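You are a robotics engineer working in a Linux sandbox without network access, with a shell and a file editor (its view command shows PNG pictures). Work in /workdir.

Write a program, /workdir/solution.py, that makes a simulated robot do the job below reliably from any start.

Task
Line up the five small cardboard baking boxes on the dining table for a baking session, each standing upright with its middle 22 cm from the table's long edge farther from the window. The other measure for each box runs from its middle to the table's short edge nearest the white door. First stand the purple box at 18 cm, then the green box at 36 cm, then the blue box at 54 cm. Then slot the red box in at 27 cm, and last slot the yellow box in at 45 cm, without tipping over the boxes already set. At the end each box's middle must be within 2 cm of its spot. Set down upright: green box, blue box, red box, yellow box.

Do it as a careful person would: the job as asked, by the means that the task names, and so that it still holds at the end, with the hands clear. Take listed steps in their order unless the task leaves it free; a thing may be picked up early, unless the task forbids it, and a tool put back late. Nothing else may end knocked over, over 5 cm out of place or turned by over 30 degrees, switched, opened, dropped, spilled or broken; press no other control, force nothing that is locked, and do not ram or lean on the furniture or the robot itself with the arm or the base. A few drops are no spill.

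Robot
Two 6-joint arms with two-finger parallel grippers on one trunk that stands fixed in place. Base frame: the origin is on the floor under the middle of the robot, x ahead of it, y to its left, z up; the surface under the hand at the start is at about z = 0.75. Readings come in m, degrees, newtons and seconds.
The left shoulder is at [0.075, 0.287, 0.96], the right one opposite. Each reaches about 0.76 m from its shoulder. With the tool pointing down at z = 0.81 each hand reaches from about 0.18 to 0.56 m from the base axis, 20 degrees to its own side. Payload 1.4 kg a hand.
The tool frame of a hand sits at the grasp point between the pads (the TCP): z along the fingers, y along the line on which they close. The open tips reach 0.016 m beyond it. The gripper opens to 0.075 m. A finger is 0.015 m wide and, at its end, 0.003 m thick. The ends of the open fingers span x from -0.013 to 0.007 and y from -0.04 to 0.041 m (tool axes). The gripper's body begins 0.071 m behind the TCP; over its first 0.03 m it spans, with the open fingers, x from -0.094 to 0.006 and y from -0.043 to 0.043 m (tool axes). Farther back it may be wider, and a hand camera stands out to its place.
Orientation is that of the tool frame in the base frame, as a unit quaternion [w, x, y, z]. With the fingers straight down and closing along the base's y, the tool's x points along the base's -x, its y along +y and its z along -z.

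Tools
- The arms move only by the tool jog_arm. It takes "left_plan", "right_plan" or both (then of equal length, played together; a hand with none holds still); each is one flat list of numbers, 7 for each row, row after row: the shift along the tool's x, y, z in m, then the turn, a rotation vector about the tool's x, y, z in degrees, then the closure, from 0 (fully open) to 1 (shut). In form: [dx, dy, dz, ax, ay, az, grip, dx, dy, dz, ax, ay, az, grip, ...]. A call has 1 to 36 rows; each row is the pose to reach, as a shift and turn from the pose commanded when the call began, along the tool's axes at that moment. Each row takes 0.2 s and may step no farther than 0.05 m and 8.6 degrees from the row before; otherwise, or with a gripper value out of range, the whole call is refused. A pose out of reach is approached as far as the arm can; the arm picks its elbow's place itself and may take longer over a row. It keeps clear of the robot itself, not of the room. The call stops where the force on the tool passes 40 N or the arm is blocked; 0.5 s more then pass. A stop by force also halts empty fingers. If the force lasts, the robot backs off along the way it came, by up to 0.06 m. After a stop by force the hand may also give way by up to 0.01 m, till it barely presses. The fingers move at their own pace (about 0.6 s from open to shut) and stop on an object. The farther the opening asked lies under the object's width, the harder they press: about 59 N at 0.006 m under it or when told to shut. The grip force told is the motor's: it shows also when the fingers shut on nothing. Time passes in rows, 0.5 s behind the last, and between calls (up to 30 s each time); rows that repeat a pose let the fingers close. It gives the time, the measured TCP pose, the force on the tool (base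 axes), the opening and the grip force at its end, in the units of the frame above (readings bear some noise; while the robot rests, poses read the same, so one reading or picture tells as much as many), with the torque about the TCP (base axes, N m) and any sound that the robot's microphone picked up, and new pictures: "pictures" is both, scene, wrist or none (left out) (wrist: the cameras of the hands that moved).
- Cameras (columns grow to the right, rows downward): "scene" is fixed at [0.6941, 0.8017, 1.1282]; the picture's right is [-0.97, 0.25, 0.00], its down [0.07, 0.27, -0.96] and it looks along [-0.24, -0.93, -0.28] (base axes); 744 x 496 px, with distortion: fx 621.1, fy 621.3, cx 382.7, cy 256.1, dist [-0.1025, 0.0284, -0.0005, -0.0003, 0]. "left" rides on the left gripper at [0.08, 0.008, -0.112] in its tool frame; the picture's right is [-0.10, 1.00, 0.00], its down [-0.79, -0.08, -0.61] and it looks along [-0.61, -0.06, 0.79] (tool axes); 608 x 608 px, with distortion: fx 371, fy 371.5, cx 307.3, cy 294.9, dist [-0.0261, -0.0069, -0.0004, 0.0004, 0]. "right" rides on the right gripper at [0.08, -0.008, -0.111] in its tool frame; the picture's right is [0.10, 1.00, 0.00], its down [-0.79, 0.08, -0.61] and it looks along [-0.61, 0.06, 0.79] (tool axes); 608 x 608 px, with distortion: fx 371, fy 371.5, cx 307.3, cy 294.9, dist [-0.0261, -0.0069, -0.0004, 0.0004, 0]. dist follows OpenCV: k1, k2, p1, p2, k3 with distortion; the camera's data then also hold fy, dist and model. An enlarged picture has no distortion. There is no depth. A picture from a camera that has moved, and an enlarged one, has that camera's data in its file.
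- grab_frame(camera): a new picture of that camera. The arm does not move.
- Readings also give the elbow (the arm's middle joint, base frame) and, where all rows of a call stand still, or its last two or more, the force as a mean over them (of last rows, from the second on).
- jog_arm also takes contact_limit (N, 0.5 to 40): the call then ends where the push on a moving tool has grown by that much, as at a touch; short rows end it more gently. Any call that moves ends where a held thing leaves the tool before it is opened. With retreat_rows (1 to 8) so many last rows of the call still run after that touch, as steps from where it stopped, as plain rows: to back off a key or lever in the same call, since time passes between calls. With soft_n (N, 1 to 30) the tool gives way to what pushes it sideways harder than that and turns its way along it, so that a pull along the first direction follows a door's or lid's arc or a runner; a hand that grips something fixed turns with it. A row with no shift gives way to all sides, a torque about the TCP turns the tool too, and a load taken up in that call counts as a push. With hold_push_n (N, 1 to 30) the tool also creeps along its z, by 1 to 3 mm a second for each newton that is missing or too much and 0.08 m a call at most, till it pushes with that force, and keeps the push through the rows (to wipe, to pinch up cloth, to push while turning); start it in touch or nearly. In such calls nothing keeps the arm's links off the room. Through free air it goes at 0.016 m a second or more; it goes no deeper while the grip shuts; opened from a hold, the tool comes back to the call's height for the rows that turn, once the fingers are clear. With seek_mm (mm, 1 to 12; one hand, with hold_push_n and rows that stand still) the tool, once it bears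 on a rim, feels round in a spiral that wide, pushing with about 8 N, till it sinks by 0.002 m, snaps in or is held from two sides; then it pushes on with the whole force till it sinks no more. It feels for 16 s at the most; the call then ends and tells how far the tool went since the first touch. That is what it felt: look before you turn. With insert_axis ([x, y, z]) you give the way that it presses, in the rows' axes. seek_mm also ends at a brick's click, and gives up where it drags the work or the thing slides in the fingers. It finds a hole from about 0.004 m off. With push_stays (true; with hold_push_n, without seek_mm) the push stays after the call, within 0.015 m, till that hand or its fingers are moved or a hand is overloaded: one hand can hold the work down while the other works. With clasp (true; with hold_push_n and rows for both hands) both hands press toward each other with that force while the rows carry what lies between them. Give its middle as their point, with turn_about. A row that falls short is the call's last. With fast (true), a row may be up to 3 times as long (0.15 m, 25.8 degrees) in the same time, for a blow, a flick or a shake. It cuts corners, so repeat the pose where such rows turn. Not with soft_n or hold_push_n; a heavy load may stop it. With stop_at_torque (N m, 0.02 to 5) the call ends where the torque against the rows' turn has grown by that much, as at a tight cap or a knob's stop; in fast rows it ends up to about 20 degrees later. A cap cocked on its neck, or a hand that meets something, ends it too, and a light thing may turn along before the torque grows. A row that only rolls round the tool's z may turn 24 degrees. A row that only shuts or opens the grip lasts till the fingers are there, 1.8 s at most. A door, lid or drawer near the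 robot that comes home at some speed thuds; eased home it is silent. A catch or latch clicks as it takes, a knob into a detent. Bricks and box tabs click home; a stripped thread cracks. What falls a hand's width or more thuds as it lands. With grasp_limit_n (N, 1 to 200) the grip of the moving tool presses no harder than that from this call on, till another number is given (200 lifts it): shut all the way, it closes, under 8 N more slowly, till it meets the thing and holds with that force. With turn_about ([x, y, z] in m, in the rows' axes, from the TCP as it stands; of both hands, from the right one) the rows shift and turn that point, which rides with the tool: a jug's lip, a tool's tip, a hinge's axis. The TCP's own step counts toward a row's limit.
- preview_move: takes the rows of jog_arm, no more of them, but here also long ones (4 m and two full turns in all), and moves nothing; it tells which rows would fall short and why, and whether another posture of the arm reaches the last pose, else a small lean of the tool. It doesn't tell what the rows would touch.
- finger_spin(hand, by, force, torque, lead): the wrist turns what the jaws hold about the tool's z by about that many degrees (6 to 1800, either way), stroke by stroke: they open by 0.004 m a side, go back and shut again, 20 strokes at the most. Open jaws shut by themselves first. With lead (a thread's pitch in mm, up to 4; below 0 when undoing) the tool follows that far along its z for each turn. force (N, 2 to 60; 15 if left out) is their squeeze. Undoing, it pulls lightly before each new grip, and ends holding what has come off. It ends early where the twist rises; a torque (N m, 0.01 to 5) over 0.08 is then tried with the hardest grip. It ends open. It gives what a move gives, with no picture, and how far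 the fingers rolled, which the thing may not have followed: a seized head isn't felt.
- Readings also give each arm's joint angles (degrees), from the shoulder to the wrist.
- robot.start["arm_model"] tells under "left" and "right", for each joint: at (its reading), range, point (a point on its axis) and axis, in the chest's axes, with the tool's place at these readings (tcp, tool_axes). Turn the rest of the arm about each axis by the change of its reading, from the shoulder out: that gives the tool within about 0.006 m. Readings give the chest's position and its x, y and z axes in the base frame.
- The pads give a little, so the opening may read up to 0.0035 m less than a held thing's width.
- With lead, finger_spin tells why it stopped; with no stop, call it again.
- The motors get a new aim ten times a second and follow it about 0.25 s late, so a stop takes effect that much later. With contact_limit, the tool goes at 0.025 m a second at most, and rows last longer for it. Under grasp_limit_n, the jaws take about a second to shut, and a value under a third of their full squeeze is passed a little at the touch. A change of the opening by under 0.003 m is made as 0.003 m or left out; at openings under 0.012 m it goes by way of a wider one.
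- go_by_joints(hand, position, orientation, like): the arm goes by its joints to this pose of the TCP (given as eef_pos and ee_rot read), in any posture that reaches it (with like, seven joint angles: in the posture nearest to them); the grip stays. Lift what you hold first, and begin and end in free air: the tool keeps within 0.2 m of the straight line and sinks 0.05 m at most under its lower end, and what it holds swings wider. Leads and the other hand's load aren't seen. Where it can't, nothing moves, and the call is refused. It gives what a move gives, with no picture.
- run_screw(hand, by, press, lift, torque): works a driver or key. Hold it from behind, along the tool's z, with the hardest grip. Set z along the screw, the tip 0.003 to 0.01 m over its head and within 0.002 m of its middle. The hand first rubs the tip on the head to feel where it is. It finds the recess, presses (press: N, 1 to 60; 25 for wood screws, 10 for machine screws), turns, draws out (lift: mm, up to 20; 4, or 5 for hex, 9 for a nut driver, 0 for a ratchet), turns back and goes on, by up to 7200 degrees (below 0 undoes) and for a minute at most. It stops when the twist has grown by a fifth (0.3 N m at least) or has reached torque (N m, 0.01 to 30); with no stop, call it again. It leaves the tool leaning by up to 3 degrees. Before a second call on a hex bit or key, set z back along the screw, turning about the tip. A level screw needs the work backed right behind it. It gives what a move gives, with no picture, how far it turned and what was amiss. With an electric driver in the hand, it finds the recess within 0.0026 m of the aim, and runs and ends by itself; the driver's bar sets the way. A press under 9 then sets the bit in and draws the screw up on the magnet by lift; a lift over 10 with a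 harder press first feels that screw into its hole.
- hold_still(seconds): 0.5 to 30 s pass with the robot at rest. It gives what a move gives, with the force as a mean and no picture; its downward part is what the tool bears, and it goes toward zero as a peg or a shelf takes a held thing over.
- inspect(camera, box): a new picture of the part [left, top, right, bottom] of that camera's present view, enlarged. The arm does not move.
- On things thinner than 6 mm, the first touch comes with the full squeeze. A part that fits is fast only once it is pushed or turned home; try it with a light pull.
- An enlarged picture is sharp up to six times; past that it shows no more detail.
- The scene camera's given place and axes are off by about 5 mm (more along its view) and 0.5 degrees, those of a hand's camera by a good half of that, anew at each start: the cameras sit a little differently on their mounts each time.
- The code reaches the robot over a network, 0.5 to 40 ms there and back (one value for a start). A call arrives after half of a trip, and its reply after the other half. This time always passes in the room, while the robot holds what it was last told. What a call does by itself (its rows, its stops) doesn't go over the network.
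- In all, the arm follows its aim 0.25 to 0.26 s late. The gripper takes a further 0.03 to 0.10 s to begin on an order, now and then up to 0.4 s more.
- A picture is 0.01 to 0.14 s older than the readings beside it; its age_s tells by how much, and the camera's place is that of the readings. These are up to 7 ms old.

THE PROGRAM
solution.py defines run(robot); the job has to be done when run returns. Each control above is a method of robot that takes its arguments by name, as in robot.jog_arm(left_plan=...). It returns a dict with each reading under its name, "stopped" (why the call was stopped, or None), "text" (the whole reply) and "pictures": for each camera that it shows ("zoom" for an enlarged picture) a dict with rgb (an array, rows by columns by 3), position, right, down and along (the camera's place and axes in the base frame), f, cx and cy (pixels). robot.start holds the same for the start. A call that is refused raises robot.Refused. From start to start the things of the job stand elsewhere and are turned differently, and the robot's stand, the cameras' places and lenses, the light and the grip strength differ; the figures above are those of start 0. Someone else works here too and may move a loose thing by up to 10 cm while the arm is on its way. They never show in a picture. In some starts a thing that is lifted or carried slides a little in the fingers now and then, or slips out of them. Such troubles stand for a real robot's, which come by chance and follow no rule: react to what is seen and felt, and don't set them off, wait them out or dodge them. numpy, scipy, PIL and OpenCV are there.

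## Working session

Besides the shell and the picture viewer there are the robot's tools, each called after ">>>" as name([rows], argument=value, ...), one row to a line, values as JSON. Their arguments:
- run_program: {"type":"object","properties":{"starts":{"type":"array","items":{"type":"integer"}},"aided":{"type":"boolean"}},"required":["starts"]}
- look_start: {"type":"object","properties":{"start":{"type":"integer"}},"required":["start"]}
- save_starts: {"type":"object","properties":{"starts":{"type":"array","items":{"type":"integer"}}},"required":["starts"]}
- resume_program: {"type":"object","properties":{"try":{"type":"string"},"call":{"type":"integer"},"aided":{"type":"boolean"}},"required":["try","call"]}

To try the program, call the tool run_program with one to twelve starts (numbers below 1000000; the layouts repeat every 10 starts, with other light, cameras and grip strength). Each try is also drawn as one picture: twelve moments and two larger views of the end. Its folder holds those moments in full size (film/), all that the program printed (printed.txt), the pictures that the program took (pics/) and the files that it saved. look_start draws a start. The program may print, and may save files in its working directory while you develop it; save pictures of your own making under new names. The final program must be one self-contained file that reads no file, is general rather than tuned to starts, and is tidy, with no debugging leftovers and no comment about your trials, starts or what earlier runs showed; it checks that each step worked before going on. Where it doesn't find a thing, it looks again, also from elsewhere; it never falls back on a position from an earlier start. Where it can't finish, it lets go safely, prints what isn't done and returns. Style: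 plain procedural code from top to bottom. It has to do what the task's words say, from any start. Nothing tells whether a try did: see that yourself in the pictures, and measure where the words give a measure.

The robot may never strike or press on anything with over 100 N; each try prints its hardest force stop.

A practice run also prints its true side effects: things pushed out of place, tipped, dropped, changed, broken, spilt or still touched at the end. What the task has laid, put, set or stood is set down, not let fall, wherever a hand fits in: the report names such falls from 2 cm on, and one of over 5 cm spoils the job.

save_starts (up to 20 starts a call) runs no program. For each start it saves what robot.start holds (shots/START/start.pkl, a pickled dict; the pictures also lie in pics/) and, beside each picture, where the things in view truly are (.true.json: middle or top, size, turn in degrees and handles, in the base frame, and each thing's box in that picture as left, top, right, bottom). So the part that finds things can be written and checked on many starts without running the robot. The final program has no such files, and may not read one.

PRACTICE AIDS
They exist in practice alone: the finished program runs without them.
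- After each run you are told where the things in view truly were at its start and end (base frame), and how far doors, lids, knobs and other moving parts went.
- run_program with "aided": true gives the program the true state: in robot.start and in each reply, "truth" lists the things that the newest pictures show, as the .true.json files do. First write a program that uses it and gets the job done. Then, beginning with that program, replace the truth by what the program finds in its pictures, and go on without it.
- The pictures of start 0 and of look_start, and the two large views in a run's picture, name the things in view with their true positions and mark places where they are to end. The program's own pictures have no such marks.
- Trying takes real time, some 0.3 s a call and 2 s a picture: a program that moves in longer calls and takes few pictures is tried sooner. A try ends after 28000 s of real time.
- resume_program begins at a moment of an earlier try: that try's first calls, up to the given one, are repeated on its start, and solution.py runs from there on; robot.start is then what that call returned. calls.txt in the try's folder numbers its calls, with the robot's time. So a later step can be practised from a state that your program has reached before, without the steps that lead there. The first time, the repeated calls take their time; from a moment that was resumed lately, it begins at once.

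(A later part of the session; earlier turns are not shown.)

>>> run_program(starts=[500010,510021,520032,530043,540054,550065,560076,570087,580098,590109])

```text
start 500010: the program ran to its end; ended at 294 s after 94 calls; force stops 0; side effects: none; picture: runs/021_start500010/film.png
truly, at the start (base frame, m): sultanas box middle [0.504, -0.1, 0.815], turned 180.0 degrees; dining table top [0.595, -0.325, 0.75], turned 90.0 degrees; ground almonds box middle [0.586, -0.177, 0.815], turned 180.0 degrees; marzipan box middle [0.7, -0.232, 0.815], turned -180.0 degrees; cake cases box middle [0.591, 0.189, 0.815], turned 180.0 degrees; strawberry jelly box middle [0.604, 0.077, 0.815], turned 180.0 degrees
truly, at the end (base frame, m): sultanas box middle [0.443, 0.12, 0.815], turned 180.0 degrees; dining table top [0.595, -0.325, 0.75], turned 90.0 degrees; ground almonds box middle [0.439, -0.061, 0.815], turned -180.0 degrees; marzipan box middle [0.44, -0.239, 0.815], turned -179.0 degrees; cake cases box middle [0.44, 0.03, 0.815], turned 180.0 degrees; strawberry jelly box middle [0.44, -0.148, 0.815], turned -180.0 degrees; yellow napkin middle [0.4, -0.651, 0.751], its own corners [[0.554, -0.775, 0.751], [0.524, -0.497, 0.75], [0.246, -0.527, 0.75], [0.275, -0.802, 0.75]], 100% lying open
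Done: all five boxes stand at their spots.

start 510021: the program ran to its end; ended at 253 s after 80 calls; force stops 0; side effects: none; picture: runs/021_start510021/film.png
truly, at the start (base frame, m): sultanas box middle [0.673, 0.094, 0.815], turned -180.0 degrees; dining table top [0.595, -0.225, 0.75], turned 90.0 degrees; ground almonds box middle [0.543, -0.069, 0.815], turned -180.0 degrees; marzipan box middle [0.512, -0.204, 0.815], turned -180.0 degrees; cake cases box middle [0.667, 0.277, 0.815], turned -180.0 degrees; strawberry jelly box middle [0.662, 0.16, 0.815], turned -180.0 degrees
truly, at the end (base frame, m): sultanas box middle [0.441, 0.221, 0.815], turned 179.0 degrees; dining table top [0.595, -0.225, 0.75], turned 90.0 degrees; ground almonds box middle [0.439, 0.041, 0.815], turned -180.0 degrees; marzipan box middle [0.436, -0.14, 0.815], turned -180.0 degrees; cake cases box middle [0.438, 0.13, 0.815], turned -180.0 degrees; strawberry jelly box middle [0.438, -0.05, 0.815], turned -180.0 degrees; yellow napkin middle [0.4, -0.551, 0.751], its own corners [[0.554, -0.675, 0.751], [0.524, -0.397, 0.75], [0.246, -0.427, 0.75], [0.276, -0.701, 0.75]], 100% lying open; green breakfast mug middle [0.62, -0.411, 0.796], turned 90.0 degrees
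Done: all five boxes stand at their spots.

start 520032: the program ran to its end; ended at 218 s after 72 calls; force stops 0; side effects: none; picture: runs/021_start520032/film.png
truly, at the start (base frame, m): sultanas box middle [0.613, -0.05, 0.815], turned 180.0 degrees; dining table top [0.495, -0.275, 0.75], turned 90.0 degrees; ground almonds box middle [0.446, -0.131, 0.815], turned 180.0 degrees; marzipan box middle [0.465, -0.307, 0.815], turned -180.0 degrees; cake cases box middle [0.524, 0.107, 0.815], turned 180.0 degrees; strawberry jelly box middle [0.517, 0.044, 0.815], turned 180.0 degrees; green breakfast mug middle [0.52, -0.461, 0.796], turned 90.0 degrees
truly, at the end (base frame, m): sultanas box middle [0.337, 0.173, 0.815], turned -178.0 degrees; dining table top [0.495, -0.275, 0.75], turned 90.0 degrees; ground almonds box middle [0.345, -0.007, 0.815], turned -180.0 degrees; marzipan box middle [0.344, -0.19, 0.815], turned -180.0 degrees; cake cases box middle [0.341, 0.077, 0.815], turned 180.0 degrees; strawberry jelly box middle [0.337, -0.104, 0.815], turned -180.0 degrees; yellow napkin middle [0.3, -0.601, 0.751], its own corners [[0.454, -0.725, 0.751], [0.424, -0.447, 0.75], [0.146, -0.477, 0.75], [0.175, -0.752, 0.75]], 100% lying open; green breakfast mug middle [0.52, -0.461, 0.796], turned 90.0 degrees
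truly, parts that move: black pepper lid turns from 0 (shut) to 115 (open) degrees: -0 at the start, -0 to -0 on the way, -0 at the end
Done: all five boxes stand at their spots.

start 530043: the program ran to its end; ended at 295 s after 93 calls; force stops 0; side effects: none; picture: runs/021_start530043/film.png
truly, at the start (base frame, m): sultanas box middle [0.513, -0.04, 0.815], turned 180.0 degrees; dining table top [0.545, -0.325, 0.75], turned 90.0 degrees; ground almonds box middle [0.479, -0.274, 0.815], turned 180.0 degrees; marzipan box middle [0.457, -0.36, 0.815], turned -180.0 degrees; cake cases box middle [0.534, 0.167, 0.815], turned 180.0 degrees; strawberry jelly box middle [0.622, 0.045, 0.815], turned 180.0 degrees
truly, at the end (base frame, m): sultanas box middle [0.391, 0.121, 0.815], turned 180.0 degrees; dining table top [0.545, -0.325, 0.75], turned 90.0 degrees; ground almonds box middle [0.394, -0.058, 0.815], turned -180.0 degrees; marzipan box middle [0.395, -0.245, 0.815], turned -180.0 degrees; cake cases box middle [0.388, 0.029, 0.815], turned 180.0 degrees; strawberry jelly box middle [0.389, -0.147, 0.815], turned -178.0 degrees; yellow napkin middle [0.35, -0.651, 0.751], its own corners [[0.504, -0.775, 0.751], [0.474, -0.497, 0.75], [0.196, -0.527, 0.75], [0.225, -0.802, 0.75]], 100% lying open; green breakfast mug middle [0.57, -0.511, 0.796], turned 90.0 degrees
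truly, parts that move: black pepper lid turns from 0 (shut) to 115 (open) degrees: -0 at the start, -0 to -0 on the way, -0 at the end; table salt lid turns from 0 (shut) to 115 (open) degrees: -0 at the start, -0 to -0 on the way, -0 at the end
Done: all five boxes stand at their spots.

start 540054: the program ran to its end; ended at 222 s after 74 calls; force stops 0; side effects: none; picture: runs/021_start540054/film.png
truly, at the start (base frame, m): sultanas box middle [0.502, 0.047, 0.815], turned -180.0 degrees; ground almonds box middle [0.505, -0.167, 0.815], turned -180.0 degrees; marzipan box middle [0.414, -0.224, 0.815], turned -180.0 degrees; cake cases box middle [0.55, 0.214, 0.815], turned -180.0 degrees; strawberry jelly box middle [0.628, 0.136, 0.815], turned -180.0 degrees; green breakfast mug middle [0.57, -0.411, 0.796], turned 90.0 degrees
truly, at the end (base frame, m): sultanas box middle [0.392, 0.219, 0.815], turned -179.0 degrees; dining table top [0.545, -0.225, 0.75], turned 90.0 degrees; ground almonds box middle [0.391, 0.043, 0.815], turned -180.0 degrees; marzipan box middle [0.389, -0.138, 0.815], turned -180.0 degrees; cake cases box middle [0.39, 0.132, 0.815], turned 180.0 degrees; strawberry jelly box middle [0.388, -0.047, 0.815], turned -179.0 degrees; yellow napkin middle [0.35, -0.551, 0.751], its own corners [[0.504, -0.675, 0.751], [0.474, -0.397, 0.75], [0.196, -0.427, 0.75], [0.226, -0.701, 0.75]], 100% lying open; green breakfast mug middle [0.57, -0.411, 0.796], turned 90.0 degrees
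Done: all five boxes stand at their spots.

start 550065: the program ran to its end; ended at 277 s after 84 calls; force stops 0; side effects: none; picture: runs/021_start550065/film.png
truly, at the start (base frame, m): sultanas box middle [0.587, -0.066, 0.815], turned 180.0 degrees; ground almonds box middle [0.698, -0.105, 0.815], turned 180.0 degrees; marzipan box middle [0.524, -0.249, 0.815], turned -180.0 degrees; cake cases box middle [0.552, 0.173, 0.815], turned 180.0 degrees; strawberry jelly box middle [0.638, 0.099, 0.815], turned 180.0 degrees; green breakfast mug middle [0.62, -0.461, 0.796], turned 90.0 degrees; yellow napkin middle [0.4, -0.601, 0.751], its own corners [[0.554, -0.725, 0.751], [0.524, -0.447, 0.75], [0.246, -0.477, 0.75], [0.275, -0.752, 0.75]], 100% lying open
truly, at the end (base frame, m): sultanas box middle [0.448, 0.169, 0.815], turned -179.0 degrees; dining table top [0.595, -0.275, 0.75], turned 90.0 degrees; ground almonds box middle [0.442, -0.005, 0.815], turned -180.0 degrees; marzipan box middle [0.442, -0.187, 0.815], turned -180.0 degrees; cake cases box middle [0.441, 0.08, 0.815], turned -180.0 degrees; strawberry jelly box middle [0.436, -0.099, 0.815], turned 180.0 degrees; yellow napkin middle [0.4, -0.601, 0.751], its own corners [[0.554, -0.725, 0.751], [0.524, -0.447, 0.75], [0.246, -0.477, 0.75], [0.275, -0.752, 0.75]], 100% lying open; green breakfast mug middle [0.62, -0.461, 0.796], turned 90.0 degrees
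Done: all five boxes stand at their spots.

start 560076: the program ran to its end; ended at 255 s after 80 calls; force stops 0; side effects: none; picture: runs/021_start560076/film.png
truly, at the start (base frame, m): sultanas box middle [0.518, -0.081, 0.815], turned -180.0 degrees; ground almonds box middle [0.51, -0.186, 0.815], turned -180.0 degrees; marzipan box middle [0.435, -0.251, 0.815], turned -180.0 degrees; cake cases box middle [0.554, 0.235, 0.815], turned -180.0 degrees; strawberry jelly box middle [0.497, 0.061, 0.815], turned -180.0 degrees; yellow napkin middle [0.35, -0.601, 0.751], its own corners [[0.504, -0.725, 0.751], [0.474, -0.447, 0.75], [0.196, -0.477, 0.75], [0.226, -0.751, 0.75]], 100% lying open; green breakfast mug middle [0.57, -0.461, 0.796], turned 90.0 degrees
truly, at the end (base frame, m): sultanas box middle [0.392, 0.172, 0.815], turned 180.0 degrees; dining table top [0.545, -0.275, 0.75], turned 90.0 degrees; ground almonds box middle [0.393, -0.007, 0.815], turned -180.0 degrees; marzipan box middle [0.391, -0.192, 0.815], turned 180.0 degrees; cake cases box middle [0.391, 0.08, 0.815], turned 180.0 degrees; strawberry jelly box middle [0.389, -0.096, 0.815], turned -180.0 degrees; yellow napkin middle [0.35, -0.601, 0.751], its own corners [[0.504, -0.725, 0.751], [0.474, -0.447, 0.75], [0.196, -0.477, 0.75], [0.226, -0.751, 0.75]], 100% lying open; green breakfast mug middle [0.57, -0.461, 0.796], turned 90.0 degrees
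Done: all five boxes stand at their spots.

start 570087: the program ran to its end; ended at 250 s after 78 calls; force stops 0; side effects: none; picture: runs/021_start570087/film.png
truly, at the start (base frame, m): sultanas box middle [0.579, 0.086, 0.815], turned 180.0 degrees; dining table top [0.545, -0.225, 0.75], turned 90.0 degrees; ground almonds box middle [0.528, -0.102, 0.815], turned 180.0 degrees; marzipan box middle [0.634, -0.219, 0.815], turned -180.0 degrees; cake cases box middle [0.58, 0.323, 0.815], turned 180.0 degrees; strawberry jelly box middle [0.579, 0.148, 0.815], turned 180.0 degrees; green breakfast mug middle [0.57, -0.411, 0.796], turned 90.0 degrees
truly, at the end (base frame, m): sultanas box middle [0.39, 0.221, 0.815], turned 179.0 degrees; dining table top [0.545, -0.225, 0.75], turned 90.0 degrees; ground almonds box middle [0.391, 0.041, 0.815], turned 180.0 degrees; marzipan box middle [0.388, -0.141, 0.815], turned 180.0 degrees; cake cases box middle [0.388, 0.129, 0.815], turned 180.0 degrees; strawberry jelly box middle [0.388, -0.049, 0.815], turned 180.0 degrees; yellow napkin middle [0.35, -0.551, 0.751], its own corners [[0.504, -0.675, 0.751], [0.474, -0.397, 0.75], [0.196, -0.427, 0.75], [0.225, -0.702, 0.75]], 100% lying open; green breakfast mug middle [0.57, -0.411, 0.796], turned 90.0 degrees
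truly, parts that move: black pepper lid turns from 0 (shut) to 115 (open) degrees: -0 at the start, -0 to -0 on the way, -0 at the end; table salt lid turns from 0 (shut) to 115 (open) degrees: -0 at the start, -0 to -0 on the way, -0 at the end
Done: all five boxes stand at their spots.

start 580098: the program ran to its end; ended at 299 s after 98 calls; force stops 0; side effects: none; picture: runs/021_start580098/film.png
truly, at the start (base frame, m): sultanas box middle [0.539, -0.051, 0.815], turned -180.0 degrees; dining table top [0.595, -0.275, 0.75], turned 90.0 degrees; ground almonds box middle [0.652, -0.093, 0.815], turned -180.0 degrees; marzipan box middle [0.568, -0.299, 0.815], turned -180.0 degrees; cake cases box middle [0.631, 0.282, 0.815], turned -180.0 degrees; strawberry jelly box middle [0.629, 0.137, 0.815], turned -180.0 degrees
truly, at the end (base frame, m): sultanas box middle [0.442, 0.172, 0.815], turned -180.0 degrees; dining table top [0.595, -0.275, 0.75], turned 90.0 degrees; ground almonds box middle [0.437, -0.006, 0.815], turned 178.0 degrees; marzipan box middle [0.438, -0.186, 0.815], turned 180.0 degrees; cake cases box middle [0.438, 0.081, 0.815], turned 179.0 degrees; strawberry jelly box middle [0.435, -0.1, 0.815], turned 179.0 degrees; yellow napkin middle [0.4, -0.601, 0.751], its own corners [[0.554, -0.725, 0.751], [0.524, -0.447, 0.75], [0.246, -0.477, 0.75], [0.276, -0.751, 0.75]], 100% lying open; green breakfast mug middle [0.62, -0.461, 0.796], turned 90.0 degrees
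truly, parts that move: black pepper lid turns from 0 (shut) to 115 (open) degrees: -0 at the start, -0 to -0 on the way, -0 at the end; table salt lid turns from 0 (shut) to 115 (open) degrees: -0 at the start, -0 to -0 on the way, -0 at the end
Done: all five boxes stand at their spots.

start 590109: the program ran to its end; ended at 247 s after 77 calls; force stops 0; side effects: none; picture: runs/021_start590109/film.png
truly, at the start (base frame, m): sultanas box middle [0.526, -0.053, 0.815], turned -180.0 degrees; dining table top [0.545, -0.275, 0.75], turned 90.0 degrees; ground almonds box middle [0.592, -0.147, 0.815], turned -180.0 degrees; marzipan box middle [0.563, -0.36, 0.815], turned -180.0 degrees; cake cases box middle [0.665, 0.196, 0.815], turned -180.0 degrees; strawberry jelly box middle [0.609, 0.054, 0.815], turned -180.0 degrees
truly, at the end (base frame, m): sultanas box middle [0.394, 0.169, 0.815], turned 179.0 degrees; dining table top [0.545, -0.275, 0.75], turned 90.0 degrees; ground almonds box middle [0.39, -0.008, 0.815], turned 180.0 degrees; marzipan box middle [0.391, -0.186, 0.815], turned 180.0 degrees; cake cases box middle [0.389, 0.08, 0.815], turned 180.0 degrees; strawberry jelly box middle [0.39, -0.102, 0.815], turned 179.0 degrees; yellow napkin middle [0.35, -0.601, 0.751], its own corners [[0.504, -0.725, 0.751], [0.474, -0.447, 0.75], [0.196, -0.477, 0.75], [0.226, -0.751, 0.75]], 100% lying open; green breakfast mug middle [0.57, -0.461, 0.796], turned 90.0 degrees
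truly, parts that move: black pepper lid turns from 0 (shut) to 115 (open) degrees: -0 at the start, -0 to -0 on the way, -0 at the end; table salt lid turns from 0 (shut) to 115 (open) degrees: -0 at the start, -0 to -0 on the way, -0 at the end
Done: all five boxes stand at their spots.
```

```bash
cd /workdir; python - <<'E'
import numpy as np
R={500010:((.595,-.325),[(.443,.12),(.439,-.061),(.44,-.239),(.44,.03),(.44,-.148)]),
510021:((.595,-.225),[(.441,.221),(.439,.041),(.436,-.14),(.438,.13),(.438,-.05)]),
520032:((.495,-.275),[(.337,.173),(.345,-.007),(.344,-.19),(.341,.077),(.337,-.104)]),
530043:((.545,-.325),[(.391,.121),(.394,-.058),(.395,-.245),(.388,.029),(.389,-.147)]),
540054:((.545,-.225),[(.392,.219),(.391,.043),(.389,-.138),(.39,.132),(.388,-.047)]),
550065:((.595,-.275),[(.448,.169),(.442,-.005),(.442,-.187),(.441,.08),(.436,-.099)]),
560076:((.545,-.275),[(.392,.172),(.393,-.007),(.391,-.192),(.391,.08),(.389,-.096)]),
570087:((.545,-.225),[(.39,.221),(.391,.041),(.388,-.141),(.388,.129),(.388,-.049)]),
580098:((.595,-.275),[(.442,.172),(.437,-.006),(.438,-.186),(.438,.081),(.435,-.1)]),
590109:((.545,-.275),[(.394,.169),(.39,-.008),(.391,-.186),(.389,.08),(.39,-.102)])}
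for s,((tx,ty),P) in R.items():
    g=np.array([(tx-.375+.22,ty+.625-d) for d in (.18,.36,.54,.27,.45)])
    print(s,np.round(1000*np.linalg.norm(np.array(P)-g,axis=1),1))
E
grep -o '"name": "dining table"[^}]*' -r shots/0/pics/*scene*.true.json | head -2
for d in runs/021_start*; do echo $d $(grep -c grasp_limit $d/calls.txt) $(cat $d/printed.txt | tr '\n' ' '); done; head -c 1500 runs/021_start580098/calls.txt; md5sum solution.py
```

```text
500010 [3.  1.4 1.  0.  2. ]
510021 [1.4 1.4 4.  2.  2. ]
520032 [4.2 5.8 4.  3.2 5. ]
530043 [1.4 4.5 7.1 2.2 3.2]
540054 [2.2 3.2 2.2 2.  3.6]
550065 [8.1 5.4 3.6 1.  4.1]
560076 [2.8 4.2 2.2 1.  4.1]
570087 [1.  1.4 2.2 2.2 2.2]
580098 [2.8 5.  4.5 2.2 5. ]
590109 [4.1 2.  4.1 1.  2. ]
"name": "dining table", "top": [0.595, -0.325, 0.75], "size": [1.16, 0.66], "yaw": 90.0
runs/021_start500010 0 Done: all five boxes stand at their spots.
runs/021_start510021 0 Done: all five boxes stand at their spots.
runs/021_start520032 0 Done: all five boxes stand at their spots.
runs/021_start530043 0 Done: all five boxes stand at their spots.
runs/021_start540054 0 Done: all five boxes stand at their spots.
runs/021_start550065 0 Done: all five boxes stand at their spots.
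runs/021_start560076 0 Done: all five boxes stand at their spots.
runs/021_start570087 0 Done: all five boxes stand at their spots.
runs/021_start580098 0 Done: all five boxes stand at their spots.
runs/021_start590109 0 Done: all five boxes stand at their spots.
1 2.0 s jog_arm
2 6.7 s jog_arm
3 9.5 s jog_arm
4 25.7 s jog_arm
5 34.1 s jog_arm
6 36.3 s jog_arm
7 37.7 s jog_arm
8 39.9 s jog_arm
9 43.4 s jog_arm
10 45.0 s jog_arm
11 46.7 s jog_arm
12 48.4 s jog_arm
13 52.4 s jog_arm
14 55.8 s jog_arm
15 58.0 s jog_arm
16 60.4 s jog_arm
17 62.1 s jog_arm
18 63.9 s jog_arm
19 66.1 s jog_arm
20 68.4 s jog_arm
21 74.6 s jog_arm
22 76.3 s jog_arm
23 78.8 s jog_arm
24 82.3 s jog_arm
25 83.8 s jog_arm
26 85.8 s jog_arm
27 89.3 s jog_arm
28 93.8 s jog_arm
29 96.2 s jog_arm
30 98.9 s jog_arm
31 100.5 s jog_arm
32 102.2 s jog_arm
33 104.4 s jog_arm
34 107.1 s jog_arm
35 113.2 s jog_arm
36 115.9 s jog_arm
37 119.3 s jog_arm
38 123.6 s jog_arm
39 125.4 s jog_arm
40 128.3 s jog_arm
41 133.7 s jog_arm
42 137.2 s jog_arm
43 141.3 s jog_arm
44 144.7 s jog_arm
45 147.6 s jog_arm
46 149.7 s jog_arm
47 152.1 s jog_arm
48 157.9 s jog_arm
49 159.8 s jog_arm
50 162.3 s jog_arm
51 165.8 s jog_arm
52 167.3 s jog_arm
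53 169.2 s jog_arm
54 172.6 s jog_arm
55 176.0 s jog_arm
56 180.0 s jog_arm
57 183.9 s jog_arm
58 187.5 s jog_arm
59 190.7 s jog_arm
60 193.4 s jog_arm
61 195.1 s jog_arm
62 197.2 s jog_arm
63 199.6 s jog_arm
64 204.2 s jog_arm
65 206.1 s jog_arm
66 208.8 s jog_arm
67 212.7 s jog_arm
68 214.4 s jog_arm
69 216.6 s jog_arm
70 218.6 s jog_arm
71 221.8 s jog_arm
72 223.7 s jog_arm
73 225.9 s jog_arm
74 228.0 s jog_arm
75 231.3 s jog_arm
76 236.9 s jog_arm
77 241.0 s jog_arm
78 242.8 s jog_arm
79 245.4 s jog_arm
80 249.1 s jog_arm
81 250.8 s jog_arm
82 4845a2f0afe284e3fbbb7d65dc06eea2  solution.py
```

View /workdir/runs/021_start580098/film.png

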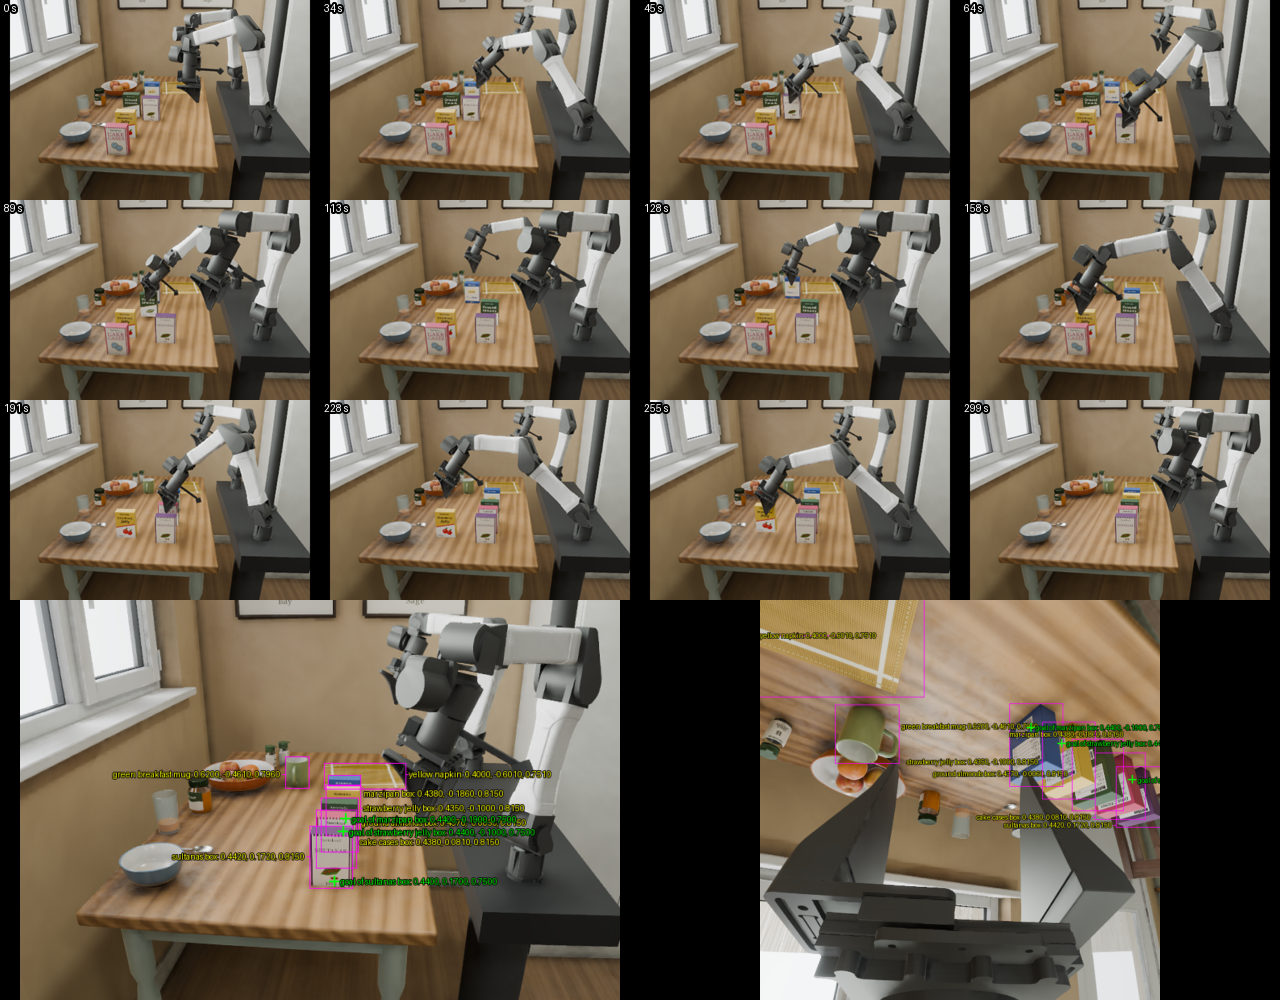

